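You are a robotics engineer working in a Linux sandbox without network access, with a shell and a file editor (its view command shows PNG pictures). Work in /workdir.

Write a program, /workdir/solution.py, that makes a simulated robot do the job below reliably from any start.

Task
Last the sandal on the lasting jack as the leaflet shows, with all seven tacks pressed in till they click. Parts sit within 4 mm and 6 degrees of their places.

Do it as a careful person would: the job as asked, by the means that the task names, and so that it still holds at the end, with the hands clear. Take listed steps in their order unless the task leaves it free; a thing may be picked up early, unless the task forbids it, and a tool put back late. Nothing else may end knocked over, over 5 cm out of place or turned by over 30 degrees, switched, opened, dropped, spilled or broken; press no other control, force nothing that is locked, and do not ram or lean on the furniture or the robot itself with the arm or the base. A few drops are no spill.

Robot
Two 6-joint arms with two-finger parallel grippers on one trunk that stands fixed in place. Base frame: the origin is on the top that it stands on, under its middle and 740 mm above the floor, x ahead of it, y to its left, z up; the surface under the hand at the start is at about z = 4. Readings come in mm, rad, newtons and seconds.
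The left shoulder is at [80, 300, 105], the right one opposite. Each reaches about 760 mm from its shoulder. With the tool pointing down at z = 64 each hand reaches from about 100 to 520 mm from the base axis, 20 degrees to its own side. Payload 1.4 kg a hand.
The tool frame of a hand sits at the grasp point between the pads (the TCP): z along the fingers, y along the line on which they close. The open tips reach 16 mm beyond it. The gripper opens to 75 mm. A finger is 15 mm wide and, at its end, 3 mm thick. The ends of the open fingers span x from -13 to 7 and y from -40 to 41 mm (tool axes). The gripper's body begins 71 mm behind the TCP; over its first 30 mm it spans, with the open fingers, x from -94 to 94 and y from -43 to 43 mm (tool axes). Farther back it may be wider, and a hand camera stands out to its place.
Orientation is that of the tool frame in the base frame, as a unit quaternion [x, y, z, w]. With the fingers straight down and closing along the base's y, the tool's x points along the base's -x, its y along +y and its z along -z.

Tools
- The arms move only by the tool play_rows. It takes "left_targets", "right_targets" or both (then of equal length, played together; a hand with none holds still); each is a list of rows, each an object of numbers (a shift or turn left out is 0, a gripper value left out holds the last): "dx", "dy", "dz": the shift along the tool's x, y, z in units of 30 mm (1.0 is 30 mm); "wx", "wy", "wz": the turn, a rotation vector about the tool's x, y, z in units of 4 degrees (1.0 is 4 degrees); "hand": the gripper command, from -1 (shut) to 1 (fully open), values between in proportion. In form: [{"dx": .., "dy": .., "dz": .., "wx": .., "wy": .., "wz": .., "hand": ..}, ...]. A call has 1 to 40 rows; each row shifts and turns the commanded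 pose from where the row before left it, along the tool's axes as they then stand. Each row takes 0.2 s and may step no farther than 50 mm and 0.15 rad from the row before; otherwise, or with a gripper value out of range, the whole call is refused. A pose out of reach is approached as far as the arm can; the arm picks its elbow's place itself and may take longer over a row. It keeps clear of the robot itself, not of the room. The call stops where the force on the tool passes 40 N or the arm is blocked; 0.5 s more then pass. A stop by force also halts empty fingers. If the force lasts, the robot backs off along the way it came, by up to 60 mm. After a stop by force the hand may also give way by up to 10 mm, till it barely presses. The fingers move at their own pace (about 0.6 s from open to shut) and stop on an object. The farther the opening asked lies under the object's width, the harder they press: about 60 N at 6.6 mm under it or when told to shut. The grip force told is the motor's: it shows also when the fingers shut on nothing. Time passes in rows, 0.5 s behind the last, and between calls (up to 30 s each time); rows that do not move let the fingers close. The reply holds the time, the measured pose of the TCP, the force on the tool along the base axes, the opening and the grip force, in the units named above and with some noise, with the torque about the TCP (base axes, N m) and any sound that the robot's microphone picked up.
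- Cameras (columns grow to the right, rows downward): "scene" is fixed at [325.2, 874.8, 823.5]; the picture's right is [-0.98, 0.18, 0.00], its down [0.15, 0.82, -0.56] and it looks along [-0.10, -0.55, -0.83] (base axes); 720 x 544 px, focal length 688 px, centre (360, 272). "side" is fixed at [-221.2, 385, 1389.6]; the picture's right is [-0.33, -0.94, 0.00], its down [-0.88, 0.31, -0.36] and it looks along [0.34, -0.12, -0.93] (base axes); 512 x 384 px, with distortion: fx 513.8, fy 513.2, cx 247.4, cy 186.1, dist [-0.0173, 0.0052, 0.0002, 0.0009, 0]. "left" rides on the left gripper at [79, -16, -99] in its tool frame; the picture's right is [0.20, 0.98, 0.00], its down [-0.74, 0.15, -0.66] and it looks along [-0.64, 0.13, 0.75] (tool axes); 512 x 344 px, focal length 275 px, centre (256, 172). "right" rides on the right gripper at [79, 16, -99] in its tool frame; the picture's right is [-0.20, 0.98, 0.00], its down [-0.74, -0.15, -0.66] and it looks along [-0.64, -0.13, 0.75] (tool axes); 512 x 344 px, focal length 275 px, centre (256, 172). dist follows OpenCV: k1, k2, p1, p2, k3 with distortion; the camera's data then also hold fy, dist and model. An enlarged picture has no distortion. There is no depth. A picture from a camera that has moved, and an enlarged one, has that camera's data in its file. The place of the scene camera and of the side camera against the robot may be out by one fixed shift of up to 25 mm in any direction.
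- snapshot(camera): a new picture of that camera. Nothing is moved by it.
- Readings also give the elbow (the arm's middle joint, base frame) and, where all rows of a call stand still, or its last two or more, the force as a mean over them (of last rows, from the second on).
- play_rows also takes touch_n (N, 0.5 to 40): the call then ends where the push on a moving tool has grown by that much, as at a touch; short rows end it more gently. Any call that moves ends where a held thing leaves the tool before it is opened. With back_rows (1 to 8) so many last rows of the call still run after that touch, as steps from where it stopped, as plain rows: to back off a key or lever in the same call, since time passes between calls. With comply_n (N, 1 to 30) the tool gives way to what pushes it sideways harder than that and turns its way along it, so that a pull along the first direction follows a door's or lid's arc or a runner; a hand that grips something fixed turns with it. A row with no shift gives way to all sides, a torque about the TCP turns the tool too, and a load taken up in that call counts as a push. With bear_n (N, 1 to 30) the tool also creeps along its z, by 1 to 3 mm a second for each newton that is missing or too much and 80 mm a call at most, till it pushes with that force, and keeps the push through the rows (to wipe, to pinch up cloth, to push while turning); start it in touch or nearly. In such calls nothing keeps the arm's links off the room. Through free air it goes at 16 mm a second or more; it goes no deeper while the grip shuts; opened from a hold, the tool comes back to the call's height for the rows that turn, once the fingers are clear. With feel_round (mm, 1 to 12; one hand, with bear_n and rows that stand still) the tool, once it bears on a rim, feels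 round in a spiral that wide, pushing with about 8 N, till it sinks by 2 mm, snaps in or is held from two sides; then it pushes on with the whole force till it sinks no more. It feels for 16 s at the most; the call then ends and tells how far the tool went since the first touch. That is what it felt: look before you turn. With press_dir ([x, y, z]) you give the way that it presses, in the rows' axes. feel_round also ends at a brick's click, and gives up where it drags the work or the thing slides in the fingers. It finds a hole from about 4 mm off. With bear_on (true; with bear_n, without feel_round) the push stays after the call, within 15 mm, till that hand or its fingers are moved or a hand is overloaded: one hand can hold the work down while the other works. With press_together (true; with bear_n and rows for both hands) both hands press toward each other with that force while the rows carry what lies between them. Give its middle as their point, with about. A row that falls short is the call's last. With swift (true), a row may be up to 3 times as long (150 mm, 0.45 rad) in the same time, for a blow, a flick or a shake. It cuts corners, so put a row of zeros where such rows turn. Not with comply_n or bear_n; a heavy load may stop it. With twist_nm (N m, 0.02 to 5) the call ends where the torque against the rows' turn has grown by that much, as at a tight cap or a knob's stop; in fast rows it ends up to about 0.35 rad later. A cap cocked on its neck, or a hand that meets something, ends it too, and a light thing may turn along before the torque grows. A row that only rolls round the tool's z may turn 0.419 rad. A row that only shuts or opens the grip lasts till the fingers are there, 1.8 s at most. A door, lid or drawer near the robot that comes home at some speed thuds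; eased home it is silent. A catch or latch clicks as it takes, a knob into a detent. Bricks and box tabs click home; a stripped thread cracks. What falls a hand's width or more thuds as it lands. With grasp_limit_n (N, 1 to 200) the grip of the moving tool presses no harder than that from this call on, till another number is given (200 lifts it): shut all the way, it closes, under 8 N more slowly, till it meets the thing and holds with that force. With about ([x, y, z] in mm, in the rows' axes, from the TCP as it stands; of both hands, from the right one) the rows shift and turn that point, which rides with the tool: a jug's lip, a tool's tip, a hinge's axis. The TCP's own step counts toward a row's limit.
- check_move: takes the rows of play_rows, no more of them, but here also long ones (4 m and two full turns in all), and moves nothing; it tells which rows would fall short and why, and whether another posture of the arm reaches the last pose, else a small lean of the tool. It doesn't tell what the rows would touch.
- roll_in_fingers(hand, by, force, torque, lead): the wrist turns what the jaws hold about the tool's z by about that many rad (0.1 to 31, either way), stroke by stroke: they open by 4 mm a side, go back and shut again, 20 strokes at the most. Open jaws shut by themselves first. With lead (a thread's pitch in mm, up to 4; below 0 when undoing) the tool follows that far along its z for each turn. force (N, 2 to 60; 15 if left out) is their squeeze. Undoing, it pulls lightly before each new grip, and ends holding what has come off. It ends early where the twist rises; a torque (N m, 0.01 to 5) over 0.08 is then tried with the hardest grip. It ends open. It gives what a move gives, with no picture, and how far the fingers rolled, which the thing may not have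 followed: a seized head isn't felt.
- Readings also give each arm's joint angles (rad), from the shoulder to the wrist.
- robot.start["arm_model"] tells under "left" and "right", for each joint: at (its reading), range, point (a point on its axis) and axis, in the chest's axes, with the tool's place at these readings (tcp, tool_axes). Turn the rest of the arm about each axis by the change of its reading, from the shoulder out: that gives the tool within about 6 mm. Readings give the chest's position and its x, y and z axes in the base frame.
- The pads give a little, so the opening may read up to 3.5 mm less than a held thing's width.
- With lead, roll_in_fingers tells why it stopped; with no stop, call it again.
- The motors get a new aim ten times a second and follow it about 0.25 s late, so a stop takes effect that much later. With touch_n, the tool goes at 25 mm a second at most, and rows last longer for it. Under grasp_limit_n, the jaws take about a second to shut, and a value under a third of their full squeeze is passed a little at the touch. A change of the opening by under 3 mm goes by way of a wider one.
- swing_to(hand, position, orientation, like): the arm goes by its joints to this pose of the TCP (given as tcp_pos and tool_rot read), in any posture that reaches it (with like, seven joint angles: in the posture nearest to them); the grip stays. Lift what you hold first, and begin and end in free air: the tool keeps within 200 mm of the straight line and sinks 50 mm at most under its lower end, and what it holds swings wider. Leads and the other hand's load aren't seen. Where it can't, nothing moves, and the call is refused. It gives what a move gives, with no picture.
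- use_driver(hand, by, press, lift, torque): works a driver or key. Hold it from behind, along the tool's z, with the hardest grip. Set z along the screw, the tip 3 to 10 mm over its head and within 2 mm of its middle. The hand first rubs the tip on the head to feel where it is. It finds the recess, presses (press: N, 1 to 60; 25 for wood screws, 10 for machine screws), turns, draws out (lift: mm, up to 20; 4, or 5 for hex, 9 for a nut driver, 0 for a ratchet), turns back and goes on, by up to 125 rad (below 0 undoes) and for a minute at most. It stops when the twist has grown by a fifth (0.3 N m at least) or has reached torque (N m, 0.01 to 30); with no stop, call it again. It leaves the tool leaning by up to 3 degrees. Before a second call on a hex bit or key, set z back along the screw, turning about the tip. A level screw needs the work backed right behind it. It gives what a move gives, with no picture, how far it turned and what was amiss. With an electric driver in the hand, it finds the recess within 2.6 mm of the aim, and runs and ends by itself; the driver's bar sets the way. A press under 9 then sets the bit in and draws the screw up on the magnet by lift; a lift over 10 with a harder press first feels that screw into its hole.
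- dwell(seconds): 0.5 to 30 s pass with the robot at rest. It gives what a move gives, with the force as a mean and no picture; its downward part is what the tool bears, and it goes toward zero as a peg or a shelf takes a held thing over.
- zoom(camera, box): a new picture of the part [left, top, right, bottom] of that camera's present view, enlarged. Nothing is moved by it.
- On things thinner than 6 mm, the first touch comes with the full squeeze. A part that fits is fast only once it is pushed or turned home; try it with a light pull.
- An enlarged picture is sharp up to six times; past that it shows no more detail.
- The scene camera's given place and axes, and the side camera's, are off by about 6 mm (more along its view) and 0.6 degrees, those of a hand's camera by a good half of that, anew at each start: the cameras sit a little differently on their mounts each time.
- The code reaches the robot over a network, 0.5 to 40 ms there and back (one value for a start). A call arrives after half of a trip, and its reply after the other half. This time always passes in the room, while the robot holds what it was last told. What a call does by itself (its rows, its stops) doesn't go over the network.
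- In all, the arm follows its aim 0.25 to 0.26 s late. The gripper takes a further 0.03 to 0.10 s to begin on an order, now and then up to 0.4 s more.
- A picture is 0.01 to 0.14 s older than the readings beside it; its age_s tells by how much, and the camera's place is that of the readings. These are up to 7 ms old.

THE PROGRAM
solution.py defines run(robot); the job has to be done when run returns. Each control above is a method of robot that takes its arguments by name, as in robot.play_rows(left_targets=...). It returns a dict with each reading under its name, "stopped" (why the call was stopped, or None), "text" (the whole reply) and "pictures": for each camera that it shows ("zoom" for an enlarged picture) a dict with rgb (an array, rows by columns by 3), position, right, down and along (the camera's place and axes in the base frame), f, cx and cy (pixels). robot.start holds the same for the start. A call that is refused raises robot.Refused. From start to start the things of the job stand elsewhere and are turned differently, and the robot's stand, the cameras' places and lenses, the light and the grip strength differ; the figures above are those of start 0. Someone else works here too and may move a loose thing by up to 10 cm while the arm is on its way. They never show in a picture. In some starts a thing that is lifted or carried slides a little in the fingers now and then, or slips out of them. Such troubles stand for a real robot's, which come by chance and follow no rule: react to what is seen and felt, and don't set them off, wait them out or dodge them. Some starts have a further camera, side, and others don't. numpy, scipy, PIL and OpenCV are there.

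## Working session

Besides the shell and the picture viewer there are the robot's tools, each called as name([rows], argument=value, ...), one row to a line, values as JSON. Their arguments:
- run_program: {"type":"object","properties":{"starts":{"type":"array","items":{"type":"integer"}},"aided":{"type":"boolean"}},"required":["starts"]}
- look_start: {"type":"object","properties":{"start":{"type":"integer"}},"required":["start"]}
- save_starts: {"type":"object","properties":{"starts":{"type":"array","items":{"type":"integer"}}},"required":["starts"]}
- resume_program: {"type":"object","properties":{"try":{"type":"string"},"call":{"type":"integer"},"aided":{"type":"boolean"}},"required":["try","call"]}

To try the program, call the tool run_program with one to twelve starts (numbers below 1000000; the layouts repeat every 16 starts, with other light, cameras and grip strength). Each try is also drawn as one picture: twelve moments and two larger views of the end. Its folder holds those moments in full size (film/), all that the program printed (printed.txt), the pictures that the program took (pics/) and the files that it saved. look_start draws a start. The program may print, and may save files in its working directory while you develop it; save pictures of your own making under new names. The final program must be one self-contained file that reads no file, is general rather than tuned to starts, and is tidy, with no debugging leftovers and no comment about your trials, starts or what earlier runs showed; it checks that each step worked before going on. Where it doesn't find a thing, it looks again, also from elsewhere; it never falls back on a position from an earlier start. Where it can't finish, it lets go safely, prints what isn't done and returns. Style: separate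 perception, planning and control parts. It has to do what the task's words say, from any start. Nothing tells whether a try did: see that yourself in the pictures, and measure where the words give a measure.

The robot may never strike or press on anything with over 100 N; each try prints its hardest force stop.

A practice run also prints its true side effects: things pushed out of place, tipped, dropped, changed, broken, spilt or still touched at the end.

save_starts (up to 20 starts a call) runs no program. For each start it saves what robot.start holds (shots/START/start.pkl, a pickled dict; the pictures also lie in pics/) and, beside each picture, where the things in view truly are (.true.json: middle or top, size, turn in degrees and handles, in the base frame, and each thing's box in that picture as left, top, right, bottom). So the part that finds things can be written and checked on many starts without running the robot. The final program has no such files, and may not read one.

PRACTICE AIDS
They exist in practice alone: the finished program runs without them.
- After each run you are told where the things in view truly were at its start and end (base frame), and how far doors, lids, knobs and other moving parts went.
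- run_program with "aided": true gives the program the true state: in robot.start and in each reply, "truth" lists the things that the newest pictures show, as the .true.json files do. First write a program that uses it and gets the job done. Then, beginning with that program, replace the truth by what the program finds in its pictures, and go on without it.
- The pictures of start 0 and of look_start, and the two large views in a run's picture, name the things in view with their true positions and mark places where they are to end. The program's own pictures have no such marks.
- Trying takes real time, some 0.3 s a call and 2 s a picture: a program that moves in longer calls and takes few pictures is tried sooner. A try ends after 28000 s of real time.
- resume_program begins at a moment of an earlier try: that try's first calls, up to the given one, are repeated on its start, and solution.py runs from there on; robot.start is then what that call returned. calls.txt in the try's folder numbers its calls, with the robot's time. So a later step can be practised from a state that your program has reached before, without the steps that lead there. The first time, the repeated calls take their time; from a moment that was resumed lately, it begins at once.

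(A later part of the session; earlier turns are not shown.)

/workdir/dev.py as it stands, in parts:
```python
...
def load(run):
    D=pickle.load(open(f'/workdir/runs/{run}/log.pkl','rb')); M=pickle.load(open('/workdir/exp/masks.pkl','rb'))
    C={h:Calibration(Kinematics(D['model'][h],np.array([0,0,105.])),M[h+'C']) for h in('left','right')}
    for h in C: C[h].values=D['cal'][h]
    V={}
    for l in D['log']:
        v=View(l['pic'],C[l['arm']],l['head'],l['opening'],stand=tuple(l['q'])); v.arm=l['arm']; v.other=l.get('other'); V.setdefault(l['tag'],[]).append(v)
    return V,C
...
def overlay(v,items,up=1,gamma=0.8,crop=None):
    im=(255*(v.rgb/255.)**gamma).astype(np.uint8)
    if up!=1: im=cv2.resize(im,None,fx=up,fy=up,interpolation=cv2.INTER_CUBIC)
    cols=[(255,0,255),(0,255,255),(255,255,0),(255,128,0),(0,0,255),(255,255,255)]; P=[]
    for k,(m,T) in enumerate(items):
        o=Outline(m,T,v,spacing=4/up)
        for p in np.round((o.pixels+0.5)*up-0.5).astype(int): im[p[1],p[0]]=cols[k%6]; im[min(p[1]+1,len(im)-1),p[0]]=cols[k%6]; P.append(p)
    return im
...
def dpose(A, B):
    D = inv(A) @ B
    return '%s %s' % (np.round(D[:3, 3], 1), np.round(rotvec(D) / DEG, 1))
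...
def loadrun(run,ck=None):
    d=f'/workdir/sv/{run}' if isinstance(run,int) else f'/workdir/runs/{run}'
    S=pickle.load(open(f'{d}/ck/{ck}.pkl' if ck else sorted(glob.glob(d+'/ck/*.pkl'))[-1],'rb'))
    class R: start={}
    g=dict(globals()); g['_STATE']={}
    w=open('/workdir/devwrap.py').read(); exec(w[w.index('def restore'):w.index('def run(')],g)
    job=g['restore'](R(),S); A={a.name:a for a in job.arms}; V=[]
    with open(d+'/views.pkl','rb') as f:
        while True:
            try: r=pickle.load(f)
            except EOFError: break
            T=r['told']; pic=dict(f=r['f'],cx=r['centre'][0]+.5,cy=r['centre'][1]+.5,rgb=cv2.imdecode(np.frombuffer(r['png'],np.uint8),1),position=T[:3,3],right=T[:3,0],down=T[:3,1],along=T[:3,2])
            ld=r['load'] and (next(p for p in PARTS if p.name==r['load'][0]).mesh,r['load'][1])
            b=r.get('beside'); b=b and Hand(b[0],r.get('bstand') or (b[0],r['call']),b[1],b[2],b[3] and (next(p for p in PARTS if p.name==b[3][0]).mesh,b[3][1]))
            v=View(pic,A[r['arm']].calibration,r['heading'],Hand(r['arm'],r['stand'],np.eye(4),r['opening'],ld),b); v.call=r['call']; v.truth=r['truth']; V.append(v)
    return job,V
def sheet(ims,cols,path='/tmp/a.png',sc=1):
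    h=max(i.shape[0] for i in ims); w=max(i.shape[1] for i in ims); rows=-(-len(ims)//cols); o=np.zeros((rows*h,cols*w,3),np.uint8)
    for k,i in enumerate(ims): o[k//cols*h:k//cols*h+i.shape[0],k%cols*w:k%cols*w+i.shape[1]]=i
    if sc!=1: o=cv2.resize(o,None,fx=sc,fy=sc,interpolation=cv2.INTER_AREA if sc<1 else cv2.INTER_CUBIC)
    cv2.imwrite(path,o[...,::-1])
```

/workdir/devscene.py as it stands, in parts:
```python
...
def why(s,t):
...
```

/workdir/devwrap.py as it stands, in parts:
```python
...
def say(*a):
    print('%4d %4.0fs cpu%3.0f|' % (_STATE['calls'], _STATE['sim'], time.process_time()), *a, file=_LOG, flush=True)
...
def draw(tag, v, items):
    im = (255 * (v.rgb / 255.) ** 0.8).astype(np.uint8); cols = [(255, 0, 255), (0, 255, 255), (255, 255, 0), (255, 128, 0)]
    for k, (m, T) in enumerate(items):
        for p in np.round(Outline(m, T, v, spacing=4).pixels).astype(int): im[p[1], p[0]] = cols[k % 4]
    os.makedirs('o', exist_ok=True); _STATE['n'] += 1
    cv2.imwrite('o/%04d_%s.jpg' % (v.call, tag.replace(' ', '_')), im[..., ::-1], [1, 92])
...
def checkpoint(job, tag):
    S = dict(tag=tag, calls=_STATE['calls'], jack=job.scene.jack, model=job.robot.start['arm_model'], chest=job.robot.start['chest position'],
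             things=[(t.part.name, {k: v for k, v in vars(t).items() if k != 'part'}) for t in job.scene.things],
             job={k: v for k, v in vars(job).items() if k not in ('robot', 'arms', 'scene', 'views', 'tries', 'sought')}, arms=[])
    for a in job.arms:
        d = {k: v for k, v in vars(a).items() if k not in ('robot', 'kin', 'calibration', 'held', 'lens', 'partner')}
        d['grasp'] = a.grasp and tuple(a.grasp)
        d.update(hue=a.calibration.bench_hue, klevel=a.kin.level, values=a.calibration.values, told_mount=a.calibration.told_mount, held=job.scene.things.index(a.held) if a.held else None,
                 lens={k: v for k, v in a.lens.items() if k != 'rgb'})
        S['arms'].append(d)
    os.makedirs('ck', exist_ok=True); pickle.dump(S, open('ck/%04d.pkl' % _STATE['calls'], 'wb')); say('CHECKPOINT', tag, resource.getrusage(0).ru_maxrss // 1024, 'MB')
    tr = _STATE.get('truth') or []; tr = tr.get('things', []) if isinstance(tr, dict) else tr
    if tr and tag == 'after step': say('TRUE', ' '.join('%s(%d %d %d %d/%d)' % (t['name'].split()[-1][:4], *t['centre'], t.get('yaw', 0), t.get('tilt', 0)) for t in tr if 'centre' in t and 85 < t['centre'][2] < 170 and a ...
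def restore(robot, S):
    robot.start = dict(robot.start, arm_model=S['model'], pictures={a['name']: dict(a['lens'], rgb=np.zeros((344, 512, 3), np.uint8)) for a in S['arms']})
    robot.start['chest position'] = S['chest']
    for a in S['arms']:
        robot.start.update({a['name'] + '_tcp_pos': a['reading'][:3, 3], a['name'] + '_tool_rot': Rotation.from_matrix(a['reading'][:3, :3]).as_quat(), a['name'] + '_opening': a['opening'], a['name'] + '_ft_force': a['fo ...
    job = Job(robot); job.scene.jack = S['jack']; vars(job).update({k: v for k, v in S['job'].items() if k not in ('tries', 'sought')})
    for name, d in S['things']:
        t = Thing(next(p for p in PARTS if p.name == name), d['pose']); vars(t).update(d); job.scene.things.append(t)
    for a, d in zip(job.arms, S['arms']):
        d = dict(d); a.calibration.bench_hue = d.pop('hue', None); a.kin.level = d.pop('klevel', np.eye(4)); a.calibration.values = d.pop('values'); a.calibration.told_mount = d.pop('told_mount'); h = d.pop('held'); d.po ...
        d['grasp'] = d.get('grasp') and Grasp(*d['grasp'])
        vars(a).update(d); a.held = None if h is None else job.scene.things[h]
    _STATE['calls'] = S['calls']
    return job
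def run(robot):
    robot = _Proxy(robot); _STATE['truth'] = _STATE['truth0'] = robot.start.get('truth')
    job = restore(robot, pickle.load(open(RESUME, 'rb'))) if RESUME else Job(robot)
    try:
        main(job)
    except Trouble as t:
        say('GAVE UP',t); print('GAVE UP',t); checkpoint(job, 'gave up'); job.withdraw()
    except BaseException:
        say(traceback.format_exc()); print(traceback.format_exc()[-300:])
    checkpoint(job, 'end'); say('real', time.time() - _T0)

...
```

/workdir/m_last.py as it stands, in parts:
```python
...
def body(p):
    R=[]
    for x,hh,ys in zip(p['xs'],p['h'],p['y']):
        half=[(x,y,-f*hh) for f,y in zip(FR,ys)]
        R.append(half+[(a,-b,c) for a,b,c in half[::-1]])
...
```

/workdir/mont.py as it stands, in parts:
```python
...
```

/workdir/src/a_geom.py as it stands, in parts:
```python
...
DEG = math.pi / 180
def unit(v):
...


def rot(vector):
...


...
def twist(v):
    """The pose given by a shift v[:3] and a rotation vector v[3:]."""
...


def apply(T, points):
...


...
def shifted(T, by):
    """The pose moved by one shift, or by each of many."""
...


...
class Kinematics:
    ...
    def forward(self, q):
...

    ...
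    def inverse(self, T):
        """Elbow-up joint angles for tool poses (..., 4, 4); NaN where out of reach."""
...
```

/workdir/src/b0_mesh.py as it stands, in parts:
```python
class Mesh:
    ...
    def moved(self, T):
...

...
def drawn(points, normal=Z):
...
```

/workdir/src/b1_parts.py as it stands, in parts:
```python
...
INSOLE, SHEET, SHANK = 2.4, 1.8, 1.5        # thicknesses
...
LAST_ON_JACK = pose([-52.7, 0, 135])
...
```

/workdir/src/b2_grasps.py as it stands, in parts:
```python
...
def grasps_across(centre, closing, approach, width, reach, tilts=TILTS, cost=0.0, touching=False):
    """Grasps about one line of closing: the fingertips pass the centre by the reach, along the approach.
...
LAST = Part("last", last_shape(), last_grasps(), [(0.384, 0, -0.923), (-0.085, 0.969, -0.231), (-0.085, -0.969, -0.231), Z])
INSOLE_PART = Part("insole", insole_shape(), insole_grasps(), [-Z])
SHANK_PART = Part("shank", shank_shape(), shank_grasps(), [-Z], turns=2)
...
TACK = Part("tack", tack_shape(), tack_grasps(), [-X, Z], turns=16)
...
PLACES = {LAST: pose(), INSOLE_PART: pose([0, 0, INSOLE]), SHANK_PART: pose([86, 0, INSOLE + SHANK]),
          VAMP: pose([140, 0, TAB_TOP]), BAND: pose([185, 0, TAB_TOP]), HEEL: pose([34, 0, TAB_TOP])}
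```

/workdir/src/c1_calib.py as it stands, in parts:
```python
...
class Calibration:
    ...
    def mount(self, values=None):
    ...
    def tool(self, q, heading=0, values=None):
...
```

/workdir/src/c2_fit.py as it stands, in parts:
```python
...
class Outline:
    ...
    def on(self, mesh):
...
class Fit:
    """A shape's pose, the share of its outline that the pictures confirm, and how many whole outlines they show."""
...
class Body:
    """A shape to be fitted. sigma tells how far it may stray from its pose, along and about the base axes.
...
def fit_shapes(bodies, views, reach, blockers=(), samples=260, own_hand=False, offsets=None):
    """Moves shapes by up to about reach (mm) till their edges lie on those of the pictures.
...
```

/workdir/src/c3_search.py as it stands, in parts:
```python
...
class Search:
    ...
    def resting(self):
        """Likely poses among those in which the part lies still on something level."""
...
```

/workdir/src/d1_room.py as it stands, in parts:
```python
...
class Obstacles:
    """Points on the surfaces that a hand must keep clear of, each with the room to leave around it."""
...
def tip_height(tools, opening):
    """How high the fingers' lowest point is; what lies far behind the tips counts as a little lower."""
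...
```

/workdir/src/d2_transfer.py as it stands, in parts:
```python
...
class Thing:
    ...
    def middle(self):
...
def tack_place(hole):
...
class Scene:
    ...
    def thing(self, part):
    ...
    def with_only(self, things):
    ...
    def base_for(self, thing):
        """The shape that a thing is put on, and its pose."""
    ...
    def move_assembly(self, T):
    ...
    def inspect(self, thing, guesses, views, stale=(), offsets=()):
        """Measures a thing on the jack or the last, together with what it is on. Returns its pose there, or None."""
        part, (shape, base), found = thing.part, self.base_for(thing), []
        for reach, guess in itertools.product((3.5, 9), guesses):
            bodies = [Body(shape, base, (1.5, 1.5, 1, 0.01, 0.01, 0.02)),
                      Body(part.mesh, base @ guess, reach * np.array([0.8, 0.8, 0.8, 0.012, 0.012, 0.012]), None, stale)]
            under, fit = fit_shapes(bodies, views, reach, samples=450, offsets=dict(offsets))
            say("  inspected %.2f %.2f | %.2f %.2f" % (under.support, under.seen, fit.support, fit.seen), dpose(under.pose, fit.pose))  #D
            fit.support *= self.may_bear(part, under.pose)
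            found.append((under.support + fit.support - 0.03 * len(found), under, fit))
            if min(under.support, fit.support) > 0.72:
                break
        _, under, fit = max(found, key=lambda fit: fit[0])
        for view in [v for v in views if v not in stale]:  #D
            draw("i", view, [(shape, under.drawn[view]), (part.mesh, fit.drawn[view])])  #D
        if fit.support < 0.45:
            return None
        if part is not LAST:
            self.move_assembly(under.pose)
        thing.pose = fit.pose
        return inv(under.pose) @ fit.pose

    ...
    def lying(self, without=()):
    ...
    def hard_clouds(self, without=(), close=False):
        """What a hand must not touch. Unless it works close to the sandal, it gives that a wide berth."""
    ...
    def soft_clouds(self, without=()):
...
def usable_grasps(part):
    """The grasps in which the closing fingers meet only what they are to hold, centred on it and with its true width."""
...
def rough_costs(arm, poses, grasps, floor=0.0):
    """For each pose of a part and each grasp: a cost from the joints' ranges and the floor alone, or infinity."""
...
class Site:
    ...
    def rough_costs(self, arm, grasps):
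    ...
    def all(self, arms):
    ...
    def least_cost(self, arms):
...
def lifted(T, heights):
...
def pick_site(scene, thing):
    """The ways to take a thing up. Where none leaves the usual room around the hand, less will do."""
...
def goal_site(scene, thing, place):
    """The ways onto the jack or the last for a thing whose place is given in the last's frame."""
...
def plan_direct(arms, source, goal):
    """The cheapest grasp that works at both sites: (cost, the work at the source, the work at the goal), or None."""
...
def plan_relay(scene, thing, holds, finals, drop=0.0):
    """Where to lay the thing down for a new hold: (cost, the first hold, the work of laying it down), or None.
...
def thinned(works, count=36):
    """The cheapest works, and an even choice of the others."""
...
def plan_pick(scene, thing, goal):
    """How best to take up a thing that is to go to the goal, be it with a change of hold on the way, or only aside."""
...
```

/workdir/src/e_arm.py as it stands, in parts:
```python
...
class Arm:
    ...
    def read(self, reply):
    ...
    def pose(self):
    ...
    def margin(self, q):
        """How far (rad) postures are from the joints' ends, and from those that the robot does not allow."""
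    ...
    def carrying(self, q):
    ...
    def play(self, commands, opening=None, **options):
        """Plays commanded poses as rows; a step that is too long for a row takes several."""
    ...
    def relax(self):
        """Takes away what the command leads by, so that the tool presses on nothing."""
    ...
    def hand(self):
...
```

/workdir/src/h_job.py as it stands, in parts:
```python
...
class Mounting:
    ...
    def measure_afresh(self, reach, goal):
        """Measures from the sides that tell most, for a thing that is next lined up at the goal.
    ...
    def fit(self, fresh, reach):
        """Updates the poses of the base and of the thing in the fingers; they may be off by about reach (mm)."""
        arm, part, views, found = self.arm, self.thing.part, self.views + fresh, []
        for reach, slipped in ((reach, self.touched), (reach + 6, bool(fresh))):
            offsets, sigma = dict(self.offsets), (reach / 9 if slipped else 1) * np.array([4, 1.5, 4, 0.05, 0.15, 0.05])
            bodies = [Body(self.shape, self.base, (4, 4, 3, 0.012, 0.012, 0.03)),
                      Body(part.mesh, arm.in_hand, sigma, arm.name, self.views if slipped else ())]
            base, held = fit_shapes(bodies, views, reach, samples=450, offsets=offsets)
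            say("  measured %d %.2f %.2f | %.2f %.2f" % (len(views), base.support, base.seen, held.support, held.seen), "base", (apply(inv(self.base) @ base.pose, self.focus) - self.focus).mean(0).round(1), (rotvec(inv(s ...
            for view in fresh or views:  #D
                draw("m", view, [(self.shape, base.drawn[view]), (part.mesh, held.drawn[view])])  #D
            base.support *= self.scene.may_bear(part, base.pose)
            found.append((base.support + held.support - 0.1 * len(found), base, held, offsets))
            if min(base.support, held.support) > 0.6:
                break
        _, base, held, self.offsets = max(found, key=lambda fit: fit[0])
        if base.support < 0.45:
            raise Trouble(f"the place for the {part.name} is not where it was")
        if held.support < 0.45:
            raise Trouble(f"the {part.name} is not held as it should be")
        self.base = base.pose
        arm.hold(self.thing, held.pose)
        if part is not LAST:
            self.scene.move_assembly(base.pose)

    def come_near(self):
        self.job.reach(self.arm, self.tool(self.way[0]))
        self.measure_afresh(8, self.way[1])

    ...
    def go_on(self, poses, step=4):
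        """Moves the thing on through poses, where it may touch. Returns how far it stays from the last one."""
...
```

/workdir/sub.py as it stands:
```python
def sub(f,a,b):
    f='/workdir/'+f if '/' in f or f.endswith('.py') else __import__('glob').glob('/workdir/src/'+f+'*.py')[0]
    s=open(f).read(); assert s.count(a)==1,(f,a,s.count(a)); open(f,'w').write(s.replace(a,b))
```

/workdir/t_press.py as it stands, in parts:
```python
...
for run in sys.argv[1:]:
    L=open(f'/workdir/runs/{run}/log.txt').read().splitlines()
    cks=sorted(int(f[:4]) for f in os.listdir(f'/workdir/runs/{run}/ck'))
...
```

```bash
cd /workdir; cp -r src /tmp/src_049; python - <<'E'
from sub import sub
# A: pressing
sub('e_','BENDING = 0.09          # what the links give, as a share of what the motors give','BENDING = 0.05          # what the links give, as a share of what the motors give')
sub('h_','((4, np.inf), (6.5, 8.5), (9.5, np.inf))','((4, np.inf), (6.5, 9.3), (9.5, np.inf))')
# stops under load
sub('e_','''                self.command, self.doubt = self.kin.forward(self.q_read), 1.0
''','''                self.command, self.doubt = self.resting(), 1.0
''')
sub('e_','''    def relax(self):
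        """Takes away what the command leads by, so that the tool presses on nothing."""
        self.play([self.kin.forward(self.q_read + self.bias + self.carrying(self.q))])
''','''    def relax(self):
        self.play([self.resting()])
''')
sub('e_','''    def rows(self, commands):''','''    def resting(self):
        """The commanded pose under which the arm stays where it is and presses on nothing."""
        return self.kin.forward(self.q_read + self.bias + self.carrying(self.q))

    def rows(self, commands):''')
sub('e_','np.maximum(0.8 * (self.MOST_LEAD - strain) - 0.015, 0.02)','np.maximum(0.8 * (self.MOST_LEAD - 1.25 * strain) - 0.015, 0.015)')
# per-view support, bodies with their own reach
sub('c2','''    """A shape's pose, the share of its outline that the pictures confirm, and how many whole outlines they show."""

    def __init__(self, T, support=0.0, seen=0.0):
        self.pose, self.support, self.seen, self.merit = T, support, seen, support
''','''    """A shape's pose, the share of its outline that the pictures confirm, and how many whole outlines they show.

    The weakest support is that in the worst of the pictures that show a good deal of it.
    """

    def __init__(self, T, support=0.0, seen=0.0, weakest=0.0):
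        self.pose, self.support, self.seen, self.weakest, self.merit = T, support, seen, weakest, support

    @classmethod
    def summed(cls, T, tallies):
        """From each picture's count of confirmed points, of all points, and the share of the outline that these make."""
        good, count, seen = np.reshape(tallies, (-1, 3)).T
        support = good.sum() / max(count.sum(), 1)
        return cls(T, support, seen.sum(), (good / count)[(seen > 0.3) & (count > 25)].min(initial=support))
''')
sub('c2','''    Stale views are those taken before it last moved.
    """

    def __init__(self, mesh, T, sigma, holder=None, stale=()):
        self.mesh, self.pose, self.sigma, self.holder, self.stale = mesh, T, np.array(sigma, float), holder, stale
''','''    Stale views are those taken before it last moved. With a reach of its own, it is left out of the coarser steps.
    """

    def __init__(self, mesh, T, sigma, holder=None, stale=(), reach=np.inf):
        self.mesh, self.pose, self.sigma, self.holder, self.stale, self.reach = mesh, T, np.array(sigma, float), holder, stale, reach
''')
sub('c2','''        for n, body, view in [(n, body, view) for n, body in enumerate(bodies) for view in views if view not in body.stale]:
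''','''        for (n, body), view in itertools.product(enumerate(bodies), views):
            if view in body.stale or level > max(body.reach, floor):
                continue
''')
sub('c2','''            tally = np.zeros((len(bodies), 3))
''','''            tallies = [[] for _ in bodies]
''')
sub('c2','''                tally[n] += np.minimum(best * 2, 1).sum(), len(c), len(c) / outline.possible
''','''                tallies[n].append((np.minimum(best * 2, 1).sum(), len(c), len(c) / outline.possible))
''')
sub('c2','''            fits = [Fit(T, good / max(count, 1), seen) for T, (good, count, seen) in zip(poses, tally)]
''','''            fits = [Fit.summed(T, tally) for T, tally in zip(poses, tallies)]
''')
E
cat > t_meas.py <<'E'
from dev import *
import dev,re
def cases(run):
    L=open(f'runs/{run}/log.txt').read().split('\n')
    for i,l in enumerate(L):
        if 'CHECKPOINT' in l and ' held' in l:
            c=int(l.split()[0]); m=next((x for x in L[i:] if 'measured' in x or 'TROUBLE' in x),'')
            if 'measured' in m: yield c,int(m.split()[0]),int(m.split('measured')[1].split()[0])
for run in sys.argv[1:]:
    _,V=loadrun(run)
    for c,e,n in cases(run):
        g=dict(globals()); g['_STATE']={}; w=open('devwrap.py').read(); exec(w[w.index('def restore'):w.index('def run(')],g)
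        class R: start={}
        job=g['restore'](R(),pickle.load(open(f'runs/{run}/ck/{c:04d}.pkl','rb'))); s=job.scene
        arm=[a for a in job.arms if a.held][0]; views=[v for v in V if c<v.call<=e][-n:]
        shape,base=s.base_for(arm.held); out=[]
        for reach,own,loose in ((8,np.inf,1),(8,3.6,1),(14,3.6,1),(14,np.inf,1)):
            off={}; sigma=np.array([4,1.5,4,.05,.15,.05])
            b,h=fit_shapes([Body(shape,base,(4,4,3,.012,.012,.03)),Body(arm.held.part.mesh,arm.in_hand,sigma,arm.name,(),own)],views,reach,samples=450,offsets=off)
            rel=apply(inv(b.pose)@views[-1].hand.tool@h.pose,arm.held.part.centre)
            out.append((b.support,h.support,h.weakest,rel))
        best=max(out,key=lambda o:o[0]+o[1]+.5*o[2])
        print(run[-2:],c,arm.held.part.name[:5],' | '.join('%.2f %.2f %.2f %3.1f'%(*o[:3],np.linalg.norm(o[3]-best[3])) for o in out),flush=True)
E
(python t_meas.py 049_start36 049_start35 049_start33 049_start34 > /tmp/m1.txt &  python t_meas.py 049_start38 049_start45 049_start44 047_start37 047_start41 047_start43 047_start46 > /tmp/m2.txt; wait); cat /tmp/m1.txt /tmp/m2.txt | wc -l; cat /tmp/m1.txt /tmp/m2.txt | awk '{m=0; for(i=7;i<=NF;i+=5) if($i>m) m=$i; if(m>1.5||$6<0.55||$11<0.55) print}'
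```

```text
81
36 194 insol 0.86 0.53 0.45 0.2 | 0.86 0.52 0.45 0.2 | 0.87 0.53 0.45 0.0 | 0.86 0.52 0.44 0.1
36 226 shank 0.71 0.53 0.44 5.9 | 0.72 0.53 0.30 4.9 | 0.72 0.58 0.39 5.4 | 0.71 0.68 0.57 0.0
35 206 shank 0.79 0.70 0.58 1.3 | 0.76 0.82 0.76 0.1 | 0.77 0.83 0.76 0.0 | 0.80 0.70 0.60 1.6
35 386 tack 0.65 0.73 0.50 0.0 | 0.66 0.67 0.47 2.8 | 0.65 0.65 0.43 3.1 | 0.64 0.73 0.46 0.0
35 1004 tack 0.73 0.81 0.59 0.0 | 0.74 0.69 0.46 1.5 | 0.73 0.66 0.46 2.0 | 0.74 0.81 0.59 0.0
35 1256 tack 0.65 0.83 0.75 0.0 | 0.65 0.54 0.40 2.9 | 0.65 0.52 0.38 2.8 | 0.65 0.83 0.74 0.1
35 1287 tack 0.65 0.86 0.84 0.0 | 0.65 0.59 0.42 3.0 | 0.65 0.59 0.43 2.9 | 0.65 0.85 0.84 0.1
35 1370 tack 0.68 0.70 0.61 0.0 | 0.68 0.70 0.61 0.0 | 0.69 0.69 0.60 0.0 | 0.68 0.55 0.34 1.8
35 1534 shank 0.70 0.58 0.54 4.1 | 0.69 0.77 0.71 0.1 | 0.69 0.77 0.71 0.0 | 0.70 0.57 0.54 6.3
35 1565 tack 0.60 0.82 0.78 0.0 | 0.59 0.82 0.77 0.0 | 0.59 0.82 0.77 0.1 | 0.59 0.64 0.44 2.5
35 1612 tack 0.64 0.81 0.81 3.7 | 0.65 0.84 0.78 12.4 | 0.64 0.83 0.79 12.6 | 0.65 0.82 0.82 0.0
33 137 insol 0.82 0.62 0.48 1.1 | 0.82 0.66 0.61 0.1 | 0.82 0.66 0.61 0.0 | 0.82 0.62 0.48 1.4
34 121 insol 0.89 0.68 0.40 0.5 | 0.89 0.74 0.57 0.0 | 0.89 0.73 0.56 0.1 | 0.88 0.69 0.43 0.4
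34 552 tack 0.45 0.93 0.91 1.6 | 0.46 0.86 0.81 1.7 | 0.51 0.77 0.57 5.8 | 0.51 0.92 0.91 0.0
38 196 insol 0.86 0.65 0.50 0.5 | 0.86 0.71 0.65 0.0 | 0.86 0.69 0.64 0.2 | 0.86 0.64 0.50 0.7
38 271 vamp  0.70 0.87 0.84 0.0 | 0.68 0.68 0.50 2.6 | 0.69 0.68 0.50 2.4 | 0.70 0.86 0.84 0.0
38 520 tack 0.69 0.83 0.76 0.0 | 0.68 0.83 0.74 0.0 | 0.69 0.85 0.80 0.0 | 0.69 0.70 0.43 1.6
38 967 tack 0.56 0.94 0.93 0.0 | 0.55 0.93 0.93 0.2 | 0.57 0.92 0.90 0.3 | 0.56 0.59 0.55 1.6
45 572 tack 0.68 0.90 0.88 0.1 | 0.68 0.58 0.44 3.5 | 0.68 0.58 0.45 3.4 | 0.68 0.90 0.88 0.0Traceback (most recent call last):
  File "/workdir/t_meas.py", line 10, in <module>
    _,V=loadrun(run)
        ~~~~~~~^^^^^
  File "/workdir/dev.py", line 140, in loadrun
    S=pickle.load(open(f'{d}/ck/{ck}.pkl' if ck else sorted(glob.glob(d+'/ck/*.pkl'))[-1],'rb'))
                                                     ~~~~~~~~~~~~~~~~~~~~~~~~~~~~~~~~^^^^
IndexError: list index out of range
```

```bash
cd /workdir; cat > t_side.py <<'E'
from dev import *
job,V=loadrun('049_start36','0226')
vs={v.call:v for v in V}
views=[vs[230],vs[231]]
arm=[a for a in job.arms if a.held][0]; sc=job.scene
shape,base=sc.base_for(arm.held); ims=[]
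for reach,own in ((8,3.6),(8,2),(3,2),(5,5)):
    off={}; sigma=np.array([4,1.5,4,.05,.15,.05])
    b,h=fit_shapes([Body(shape,base,(4,4,3,.012,.012,.03)),Body(arm.held.part.mesh,arm.in_hand,sigma,arm.name,(),own)],views,reach,samples=450,offsets=off)
    print(reach,own,'%.2f %.2f %.2f %.2f'%(b.support,b.weakest,h.support,h.weakest),b.slips,dpose(base,b.pose),dpose(arm.in_hand,h.pose))
    v=views[0]; ims.append(overlay(v,[(shape,b.drawn[v]),(arm.held.part.mesh,h.drawn[v])],up=2)[60:640,330:800])
sheet(ims,4,sc=.8)
E
python t_side.py
```

```text
8 3.6 0.72 0.67 0.53 0.30 {('right', 53): [0.0, -0.0, -0.0], ('left', 99): [-2.4, 2.7, 3.9]} [-1.2  0.6 -0.3] [ 0.  -0.2 -0.1] [-0.3  0.  -0.2] [-2.1  0.5  0.2]
8 2 0.70 0.66 0.55 0.30 {('right', 53): [0.0, -0.0, -0.0], ('left', 99): [-2.1, 2.6, 4.0]} [-1.   0.7  0.5] [ 0.7  0.2 -0.2] [ 0.  -0.  -0.2] [-3.8  0.1  0.1]
3 2 0.72 0.67 0.60 0.42 {('right', 53): [0.0, -0.0, -0.0], ('left', 99): [-0.9, 1.4, 2.8]} [-1.1  0.6 -0.7] [ 1.  -0.2 -0.2] [-0.3 -0.  -0.1] [-1.2  0.9  0.3]
5 5 0.71 0.66 0.81 0.80 {('right', 53): [0.0, -0.0, -0.0], ('left', 99): [-0.3, 0.8, 2.2]} [-1.3  0.4 -0.1] [ 1.1  0.2 -0.1] [ 1.3 -0.2  0.9] [ 0.2 -0.2 -0.1]
```

View /tmp/a.png

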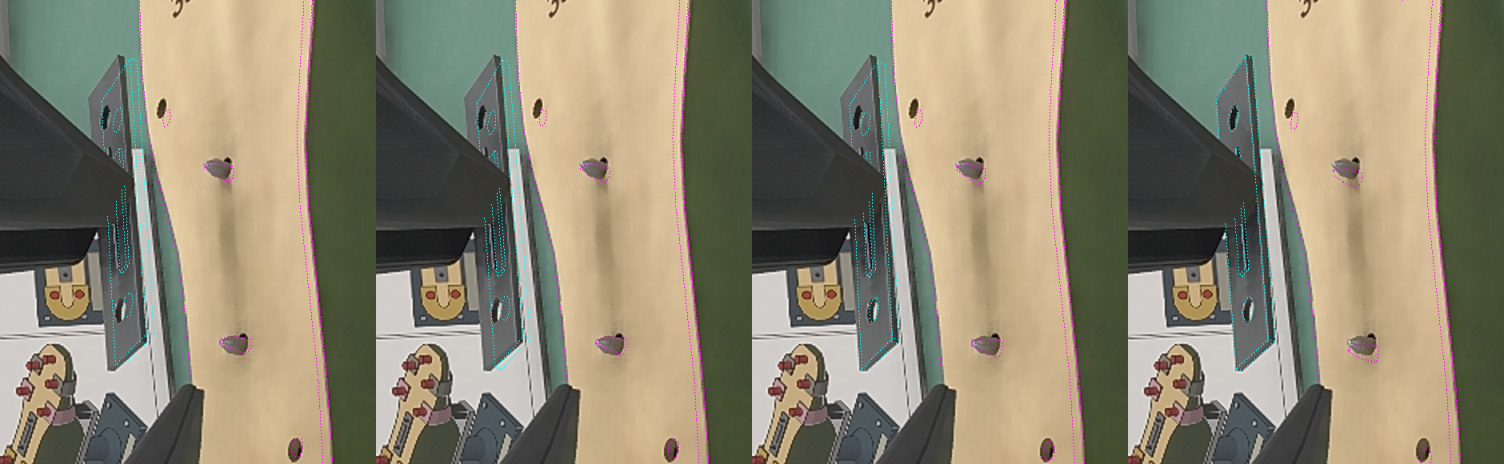

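```bash
cd /workdir; python - <<'E'
s=open('t_meas.py').read()
s=s[:s.index("        for reach,own,loose")]+'''        sight=unit(arm.held.part.middle(arm.in_hand)-arm.calibration.mount()[:3,3])
        for reach,own,d in ((8,np.inf,0),(8,3.6,0),(5,np.inf,0),(3,np.inf,0),(14,np.inf,0),(8,3.6,-4),(8,3.6,4)):
            off={}; sigma=np.array([4,1.5,4,.05,.15,.05]); t0=time.process_time()
            b,h=fit_shapes([Body(shape,base,(4,4,3,.012,.012,.03)),Body(arm.held.part.mesh,shifted(arm.in_hand,d*sight),sigma,arm.name,(),own)],views,reach,samples=450,offsets=off)
            rel=apply(inv(b.pose)@views[-1].hand.tool@h.pose,arm.held.part.centre)
            out.append((b.support,h.support,h.weakest,b.weakest,*rel,time.process_time()-t0))
        R_.append((run,c,arm.held.part.name,np.array(out)))
pickle.dump(R_,open('/tmp/meas_%s.pkl'%sys.argv[1],'wb'))
'''
s=s.replace("for run in sys.argv[1:]:","R_=[]\nfor run in sys.argv[1:]:")
open('t_meas.py','w').write(s)
E
ls -d runs/04[3-8]*/ck | tr '\n' ' '; (python t_meas.py 049_start36 049_start35 049_start33 049_start34 &  python t_meas.py 049_start38 049_start45 049_start44 $(ls -d runs/04[56]*/ck | cut -d/ -f2 | head -3); wait) 2>&1 | tail -3; python - <<'E'
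import pickle,glob,numpy as np
R=[r for f in glob.glob('/tmp/meas_*.pkl') for r in pickle.load(open(f,'rb'))]
print(len(R), np.mean([r[3][:,-1] for r in R],0).round(2))
for run,c,n,o in R:
    sc=o[:,0]+o[:,1]+.5*o[:,2]; k=sc.argmax(); d=np.linalg.norm(o[:,4:7]-o[k,4:7],axis=1)
    if d[0]>1.2 or o[k,2]<.55: print(run[-2:],c,n[:5],' '.join('%s%.2f/%.2f/%.1f'%('*'*int(j==k),o[j,1],o[j,2],d[j]) for j in range(len(o))), 'base %.2f'%o[k,0])
print(np.percentile([r[3][0,2] for r in R],[10,25,50]))
E
```

```text
runs/043_start11/ck runs/043_start14/ck runs/043_start2/ck runs/043_start4/ck runs/043_start6/ck runs/044_start18/ck runs/044_start19/ck runs/044_start20/ck runs/044_start22/ck runs/044_start27/ck runs/044_start30/ck runs/045_start2/ck runs/045_start20/ck runs/046_start2/ck runs/047_start32/ck runs/047_start33/ck runs/047_start35/ck runs/047_start36/ck runs/047_start37/ck runs/047_start38/ck runs/047_start43/ck runs/047_start44/ck runs/047_start45/ck runs/047_start46/ck     with open(d+'/views.pkl','rb') as f:
         ~~~~^^^^^^^^^^^^^^^^^^^^^
FileNotFoundError: [Errno 2] No such file or directory: '/workdir/runs/045_start2/views.pkl'
45 [0.65 0.56 0.51 0.44 0.69 0.55 0.57]
36 194 insol 0.53/0.45/1.4 0.52/0.45/1.5 0.52/0.44/1.5 0.52/0.44/1.5 0.52/0.44/1.5 0.50/0.45/2.5 *0.53/0.47/0.0 base 0.87
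36 226 shank 0.53/0.44/1.6 0.53/0.30/2.2 *0.81/0.80/0.0 0.81/0.79/0.0 0.68/0.57/7.0 0.79/0.77/0.2 0.66/0.53/6.8 base 0.71
35 206 shank 0.70/0.58/1.3 0.82/0.76/0.0 0.72/0.61/1.0 0.83/0.77/0.1 0.70/0.60/1.5 *0.83/0.77/0.0 0.67/0.61/4.7 base 0.77
35 333 tack 0.96/0.95/1.2 0.95/0.94/0.9 *0.97/0.96/0.0 0.96/0.94/0.6 0.96/0.95/0.8 0.96/0.96/0.9 0.83/0.69/2.5 base 0.62
35 386 tack *0.73/0.50/0.0 0.67/0.47/2.8 0.72/0.44/0.1 0.72/0.43/0.1 0.73/0.46/0.0 0.71/0.46/0.0 0.48/0.33/10.3 base 0.65
35 1534 shank 0.58/0.54/4.1 0.77/0.71/0.2 0.78/0.71/0.1 *0.77/0.71/0.0 0.57/0.54/6.3 0.66/0.56/2.4 0.65/0.55/5.1 base 0.69
35 1612 tack 0.81/0.81/9.1 0.84/0.78/0.4 0.83/0.78/0.4 *0.90/0.83/0.0 0.82/0.82/12.8 0.83/0.81/0.3 0.74/0.31/7.2 base 0.66
[0.51713417 0.64813785 0.79535974]
```

```bash
cd /workdir; python - <<'E'
from sub import sub
sub('c2','''    Stale views are those taken before it last moved. With a reach of its own, it is left out of the coarser steps.
    """

    def __init__(self, mesh, T, sigma, holder=None, stale=(), reach=np.inf):
        self.mesh, self.pose, self.sigma, self.holder, self.stale, self.reach = mesh, T, np.array(sigma, float), holder, stale, reach
''','''    Stale views are those taken before it last moved.
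    """

    def __init__(self, mesh, T, sigma, holder=None, stale=()):
        self.mesh, self.pose, self.sigma, self.holder, self.stale = mesh, T, np.array(sigma, float), holder, stale
''')
sub('c2','''        for (n, body), view in itertools.product(enumerate(bodies), views):
            if view in body.stale or level > max(body.reach, floor):
                continue
''','''        for n, body, view in [(n, body, view) for n, body in enumerate(bodies) for view in views if view not in body.stale]:
''')
sub('h_','''        for reach, slipped in ((reach, self.touched), (reach + 6, bool(fresh))):
''','''        for reach, slipped in zip(reach * np.array([1, 1.6, 0.6, 2.8]), [self.touched] * 3 + [True]):
            slipped = slipped and bool(fresh)
''')
sub('h_','''            found.append((base.support + held.support - 0.1 * len(found), base, held, offsets))
            if min(base.support, held.support) > 0.6:
''','''            found.append((base.support + held.support + held.weakest / 2 - 0.03 * len(found) - 0.1 * slipped, base, held, offsets))
            if base.support > 0.55 and held.weakest > (0.58 if fresh else 0.7):
''')
sub('h_','self.measure_afresh(8, self.way[1])','self.measure_afresh(5, self.way[1])')
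sub('h_','say("  measured %d %.2f %.2f | %.2f %.2f" % (len(views), base.support, base.seen, held.support, held.seen)','say("  measured %d %.2f %.2f | %.2f %.2f w%.2f" % (len(views), base.support, base.seen, held.support, held.seen, held.weakest)')
sub('h_','''            for view in fresh or views:  #D
                draw("m", view, [(self.shape, base.drawn[view]), (part.mesh, held.drawn[view])])  #D
''','')
sub('h_','''        _, base, held, self.offsets = max(found, key=lambda fit: fit[0])
''','''        _, base, held, self.offsets = max(found, key=lambda fit: fit[0])
        for view in fresh or views:  #D
            draw("m", view, [(self.shape, base.drawn[view]), (part.mesh, held.drawn[view])])  #D
''')
# B: inspect
sub('d2','''        """Measures a thing on the jack or the last, together with what it is on. Returns its pose there, or None."""
        part, (shape, base), found = thing.part, self.base_for(thing), []
        for reach, guess in itertools.product((3.5, 9), guesses):
            bodies = [Body(shape, base, (1.5, 1.5, 1, 0.01, 0.01, 0.02)),
                      Body(part.mesh, base @ guess, reach * np.array([0.8, 0.8, 0.8, 0.012, 0.012, 0.012]), None, stale)]
''','''        """Measures a thing on the jack or the last, together with what it is on. Returns its pose there, or None.

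        A tack or the shank is first taken to be where the first guess says, as holes and pins leave it no other place.
        """
        part, (shape, base), found = thing.part, self.base_for(thing), []
        tries = [(3, np.array([0.5, 0.5, 2.5, 0.02, 0.02, 0.02]), guesses[0])] * (part in (TACK, SHANK_PART))
        tries += [(reach, reach * np.repeat([0.8, 0.012], 3), guess) for reach in (3.5, 9) for guess in guesses]
        for reach, sigma, guess in tries:
            bodies = [Body(shape, base, (1.5, 1.5, 1, 0.01, 0.01, 0.02)), Body(part.mesh, base @ guess, sigma, None, stale)]
''')
sub('d2','''            found.append((under.support + fit.support - 0.03 * len(found), under, fit))
            if min(under.support, fit.support) > 0.72:
''','''            found.append((under.support + fit.support + fit.weakest / 2 - 0.04 * len(found), under, fit))
            if under.support > 0.5 and fit.weakest > 0.7:
''')
sub('d2','''say("  inspected %.2f %.2f | %.2f %.2f" % (under.support, under.seen, fit.support, fit.seen), dpose''','''say("  inspected %.2f %.2f | %.2f %.2f w%.2f" % (under.support, under.seen, fit.support, fit.seen, fit.weakest), dpose''')
sub('d2','''        if fit.support < 0.45:
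            return None
        if part is not LAST:
            self.move_assembly(under.pose)''','''        if fit.support < 0.45:
            return None
        if part is not LAST:
            self.move_assembly(under.pose)''')
E
grep -n "def shade" -A22 src/c3_search.py; cat > t_a.py <<'E'
from devscene import *
job,V=loadrun('049_start36','0256'); s=job.scene; t=s.thing(SHANK_PART)
print(inv(s.thing(LAST).pose)@t.pose, t.lowest); print(why(s,t)); print(len(usable_grasps(SHANK_PART)))
site=pick_site(s,t); print(len(site.ways),site.ways[0][:,:3,3], site.least_cost(s.arms))
for g in usable_grasps(SHANK_PART)[:14]:
    tool=t.pose@g.pose; print(g.pose[:3,3].round(),g.touching,(tip_height(tool,g.width+8)-t.lowest).round(1),end='; ')
E
python t_a.py; sed -n 44,50p src/b2_grasps.py
```

```text
219:def shade(part, T, view, rival=None):
220-    """How far one picture shows a part's colour (1) rather than the bench's or a rival's (-1) where the part should be."""
221-    points = apply(T, part.tinted)
222-    pixels = view.project(points)
223-    column, row = np.round(pixels[view.inside(pixels)]).astype(int).T
224-    clear = ~hand_mask(view)[row, column]
225-    return (likeness(view, part) - likeness(view, rival))[row, column][clear].sum() / (clear.sum() + 3)
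226-
227-
228-def spun_like(T, other):
229-    """A round part's pose, turned about its own axis till it is nearest to the other pose."""
230-    x = T[:3, :3].T @ other[:3, 0]
231-    return T @ pose(rotation=rot(Z * math.atan2(x[1], x[0])))
232-
233-
234-def squeezed(in_hand, planned):
235-    """Where shutting fingers leave a part: as planned, but for where it was in the plane of the pads."""
236-    change = in_hand @ inv(planned)
237-    return twist(np.r_[change[:3, 3] * [1, 0, 1], rotvec(change) * [0, 1, 0]]) @ planned
238-
239-
240-def find_jack(views):
241-    """The jack's fit, refined on all of the furniture around it."""
[[ 1.    0.   -0.   90.06]
 [-0.    0.88 -0.47 -5.04]
 [-0.    0.47  0.88  8.14]
 [ 0.    0.    0.    1.  ]] 137.9486829061895
{}
50
24 [[329.19  98.27 173.08]
 [309.19  98.27 155.08]
 [279.19  98.27 151.08]
 [259.19  98.27 143.08]] inf
[-6.  0. 15.] True -2.7; [-7.  0. 15.] True -14.4; [-4.  0. 16.] True -2.7; [-5.  0. 16.] True -2.7; [ 0.  0. 14.] True -2.7; [-0.  0. 14.] True -2.7; [ 5.  0. 16.] True -2.7; [ 4.  0. 16.] True -2.7; [ 7.  0. 15.] True -15.3; [ 6.  0. 15.] True -2.7; [-18.   0.  15.] True -2.6; [-19.   0.  15.] True -14.3; [-16.   0.  16.] True -2.6; [-17.   0.  16.] True -2.6; def shank_grasps():
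    return [g for x, cost in ((0, 0), (-12, 0.3), (12, 0.3), (-24, 1), (24, 1))
            for g in grasps_across((x, 0, 0), Y, -Z, 16, SHANK, (-40, -25, 0, 25, 40), cost, touching=True)]


def tab_grasps(rims, reach, touching=False):
    """Grasps from above, across one tab from rim to rim."""
```

```bash
cd /workdir; python - <<'E'
from sub import sub
sub('b2','''    return [g for x, cost in ((0, 0), (-12, 0.3), (12, 0.3), (-24, 1), (24, 1))
            for g in grasps_across((x, 0, 0), Y, -Z, 16, SHANK, (-40, -25, 0, 25, 40), cost, touching=True)]
''','''    grasps = [g for x, cost in ((0, 0), (-12, 0.3), (12, 0.3), (-24, 1), (24, 1))
              for g in grasps_across((x, 0, 0), Y, -Z, 16, SHANK, (-40, -25, 0, 25, 40), cost, touching=True)]
    for x, roll in itertools.product((-10, 0, 10), (-22 * DEG, 22 * DEG)):      # for a shank that leans on one edge
        grasps += grasps_across((x, 0, 0), rot(X * roll) @ Y, -Z, 15.4, 4, (-30, 0, 30), 2.5, touching=True)
    return grasps
''')
# ways with a roll
sub('d2','''    """Where a part lies or is to go: the ways there, of which the least number of poses must be passed."""

    def __init__(self, part, ways, hard, soft=None, least=None, spares=(24, 12), grasps=None, by_sight=False):
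        self.part, self.ways, self.hard, self.soft, self.spares, self.by_sight = part, ways, hard, soft, spares, by_sight
''','''    """Where a part lies or is to go: the ways there, each with its toll, of which the least number of poses must be passed."""

    def __init__(self, part, ways, hard, soft=None, least=None, spares=(24, 12), grasps=None, by_sight=False, tolls=0):
        self.part, self.ways, self.hard, self.soft, self.spares, self.by_sight = part, ways, hard, soft, spares, by_sight
        self.tolls = np.reshape(tolls, (-1, 1))
''')
sub('d2','self.least, self.spares, self.grasps)\n','self.least, self.spares, self.grasps, tolls=self.tolls)\n')
sub('d2','return rough_costs(arm, ends, grasps, self.hard.floor).max(1)','return rough_costs(arm, ends, grasps, self.hard.floor).max(1) + self.tolls')
sub('d2','''    hard, least = Obstacles(scene.hard_clouds([thing], close=True)), None
''','''    hard, least, tolls = Obstacles(scene.hard_clouds([thing], close=True)), None, 0
''')
sub('d2','''    else:
        ways = [lifted(place, {LAST: (58, 41, 20, 0), INSOLE_PART: (62, 13, 5.2), SHANK_PART: (28, 10, 0), TACK: (34, 16.5, 2)}[part])]
''','''    elif part is TACK:
        ways = [lifted(place, (34, 16.5, 2))]
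    else:       # a wrist at the end of its range may roll the thing while that is still high up
        heights, rolls, pivot = {LAST: ((58, 41, 17, 0), (10, 6, 2, 0), pose(-SOCKET_LEVEL * Z)),
                                 INSOLE_PART: ((62, 13, 5.2), (10, 0, 0), pose()), SHANK_PART: ((28, 10, 0), (8, 0, 0), pose())}[part]
        ways = [lifted(place, heights) @ [pivot @ twist(np.r_[0, 0, 0, side * roll * DEG * X]) @ inv(pivot) for roll in rolls] for side in (0, 1, -1)]
        tolls = np.repeat([0, 1, 1], len(part.turns))
''')
sub('d2','for way in ways for turn in part.turns], hard, soft, least, spares)','for way in ways for turn in part.turns], hard, soft, least, spares, tolls=tolls)')
sub('h_','''        for z in (17, 6, 0):
            mounting.go_on([shifted(LAST_ON_JACK, z * Z)])
''','''        for T in (mounting.way[2], shifted(LAST_ON_JACK, 6 * Z), LAST_ON_JACK):
            mounting.go_on([T])
''')
# E: aside spots are judged with the sandal in place
sub('d2','''    hard, soft = Obstacles(scene.hard_clouds([thing]), -0.01), Obstacles(scene.soft_clouds([thing]), -1e4)
    if part.radius > 60:''','''    later = scene if part is LAST or scene.thing(LAST).placed else scene.with_only(scene.things + finished_sandal(scene))
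    hard, soft = Obstacles(later.hard_clouds([thing]), -0.01), Obstacles(scene.soft_clouds([thing]), -1e4)
    if part.radius > 60:''')
sub('d2','''    alone, later = scene.with_only([thing]), scene.with_only([thing])
    for part, place in PLACES.items():
        later.things.append(Thing(part, scene.jack @ LAST_ON_JACK @ place, placed=True))
''','''    alone, later = scene.with_only([thing]), scene.with_only([thing] + finished_sandal(scene))
''')
sub('d2','''def under_the_work(''','''def finished_sandal(scene):
    return [Thing(part, scene.jack @ LAST_ON_JACK @ place, placed=True) for part, place in PLACES.items()]


def under_the_work(''')
# F: a tack may drop a little
sub('d2','''    relay = plan_relay(scene, thing, holds, finals, 3.0 * (thing not in scene.lying()))
''','''    drop = 3.0 * (thing not in scene.lying())
    relay = plan_relay(scene, thing, holds, finals, drop) or thing.part is TACK and plan_relay(scene, thing, holds, finals, drop + 6)
''')
sub('d2','''    if relay and relay[0] < 7 or thing.part in (TACK, SHANK_PART):
        return relay
''','''    if relay and relay[0] < 7 or thing.part in (TACK, SHANK_PART):
        return relay or None
''')
E
grep -n "73.8\|SOCKET" src/*.py; cat > t_a.py <<'E'
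from devscene import *
job,V=loadrun('049_start36','0256'); s=job.scene; t=s.thing(SHANK_PART)
w=plan_pick(s,t,goal_site(s,t,PLACES[SHANK_PART])); print(w and (w.arm.name,w.cost,w.grasp.cost))
job,V=loadrun('049_start32','0128'); s=job.scene; t=s.thing(LAST)
g=goal_site(s,t,pose()); d=plan_direct(s.arms,pick_site(s,t),g); print(d and (d[0],d[1].arm.name,d[2].way[:,:3,2],d[1].arm.margin(d[1].arm.kin.inverse(d[2].way@d[2].grasp.pose))))
job,V=loadrun('049_start44','0738'); s=job.scene
for t in s.loose(TACK):
    g=goal_site(s,t,tack_place((34,16))); H=pick_site(s,t).all(s.arms); print(t.middle,len(H))
    for drop in (0,2,4,6,9):
        r=plan_relay(s,t,thinned(H),thinned(g.all(s.arms)),drop); print(drop,r and (round(r[0],1),r[1].grasp.width,(t.pose@r[1].grasp.pose)[:3,2],tip_height(r[2].way[-1]@r[1].grasp.pose,12)))
job,V=loadrun('049_start33','0060'); s=job.scene; t=s.thing(SHANK_PART); holds=thinned(pick_site(s,t).all(s.arms)); r=plan_relay(s,t,holds,None); print(t.middle,r and (r[0],r[2].way[-1][:3,3]))
E
```

```text
src/b1_parts.py:12:    [22, 73.8, 23.9, 23.4, 21.8, 17.6, 14.6, 12.6, 11.3], [46, 73.8, 25.5, 25.4, 23.9, 18.9, 15.1, 12.6, 11.4],
src/b1_parts.py:13:    [85, 73.8, 25.8, 25.7, 24.2, 19.5, 15.3, 12.6, 11.4], [101, 65.2, 27.2, 27.1, 25.4, 21.1, 16.5, 13.0, 11.4],
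src/b1_parts.py:42:    return joined([body, hole_rims(sum(HOLES.values(), []), 0, 1.6), hole_rims([(33.2, 0), (72.2, 0)], -73.8, 6.3, -Z)] + pins)
src/d2_transfer.py:413:        heights, rolls, pivot = {LAST: ((58, 41, 17, 0), (10, 6, 2, 0), pose(-SOCKET_LEVEL * Z)),
```

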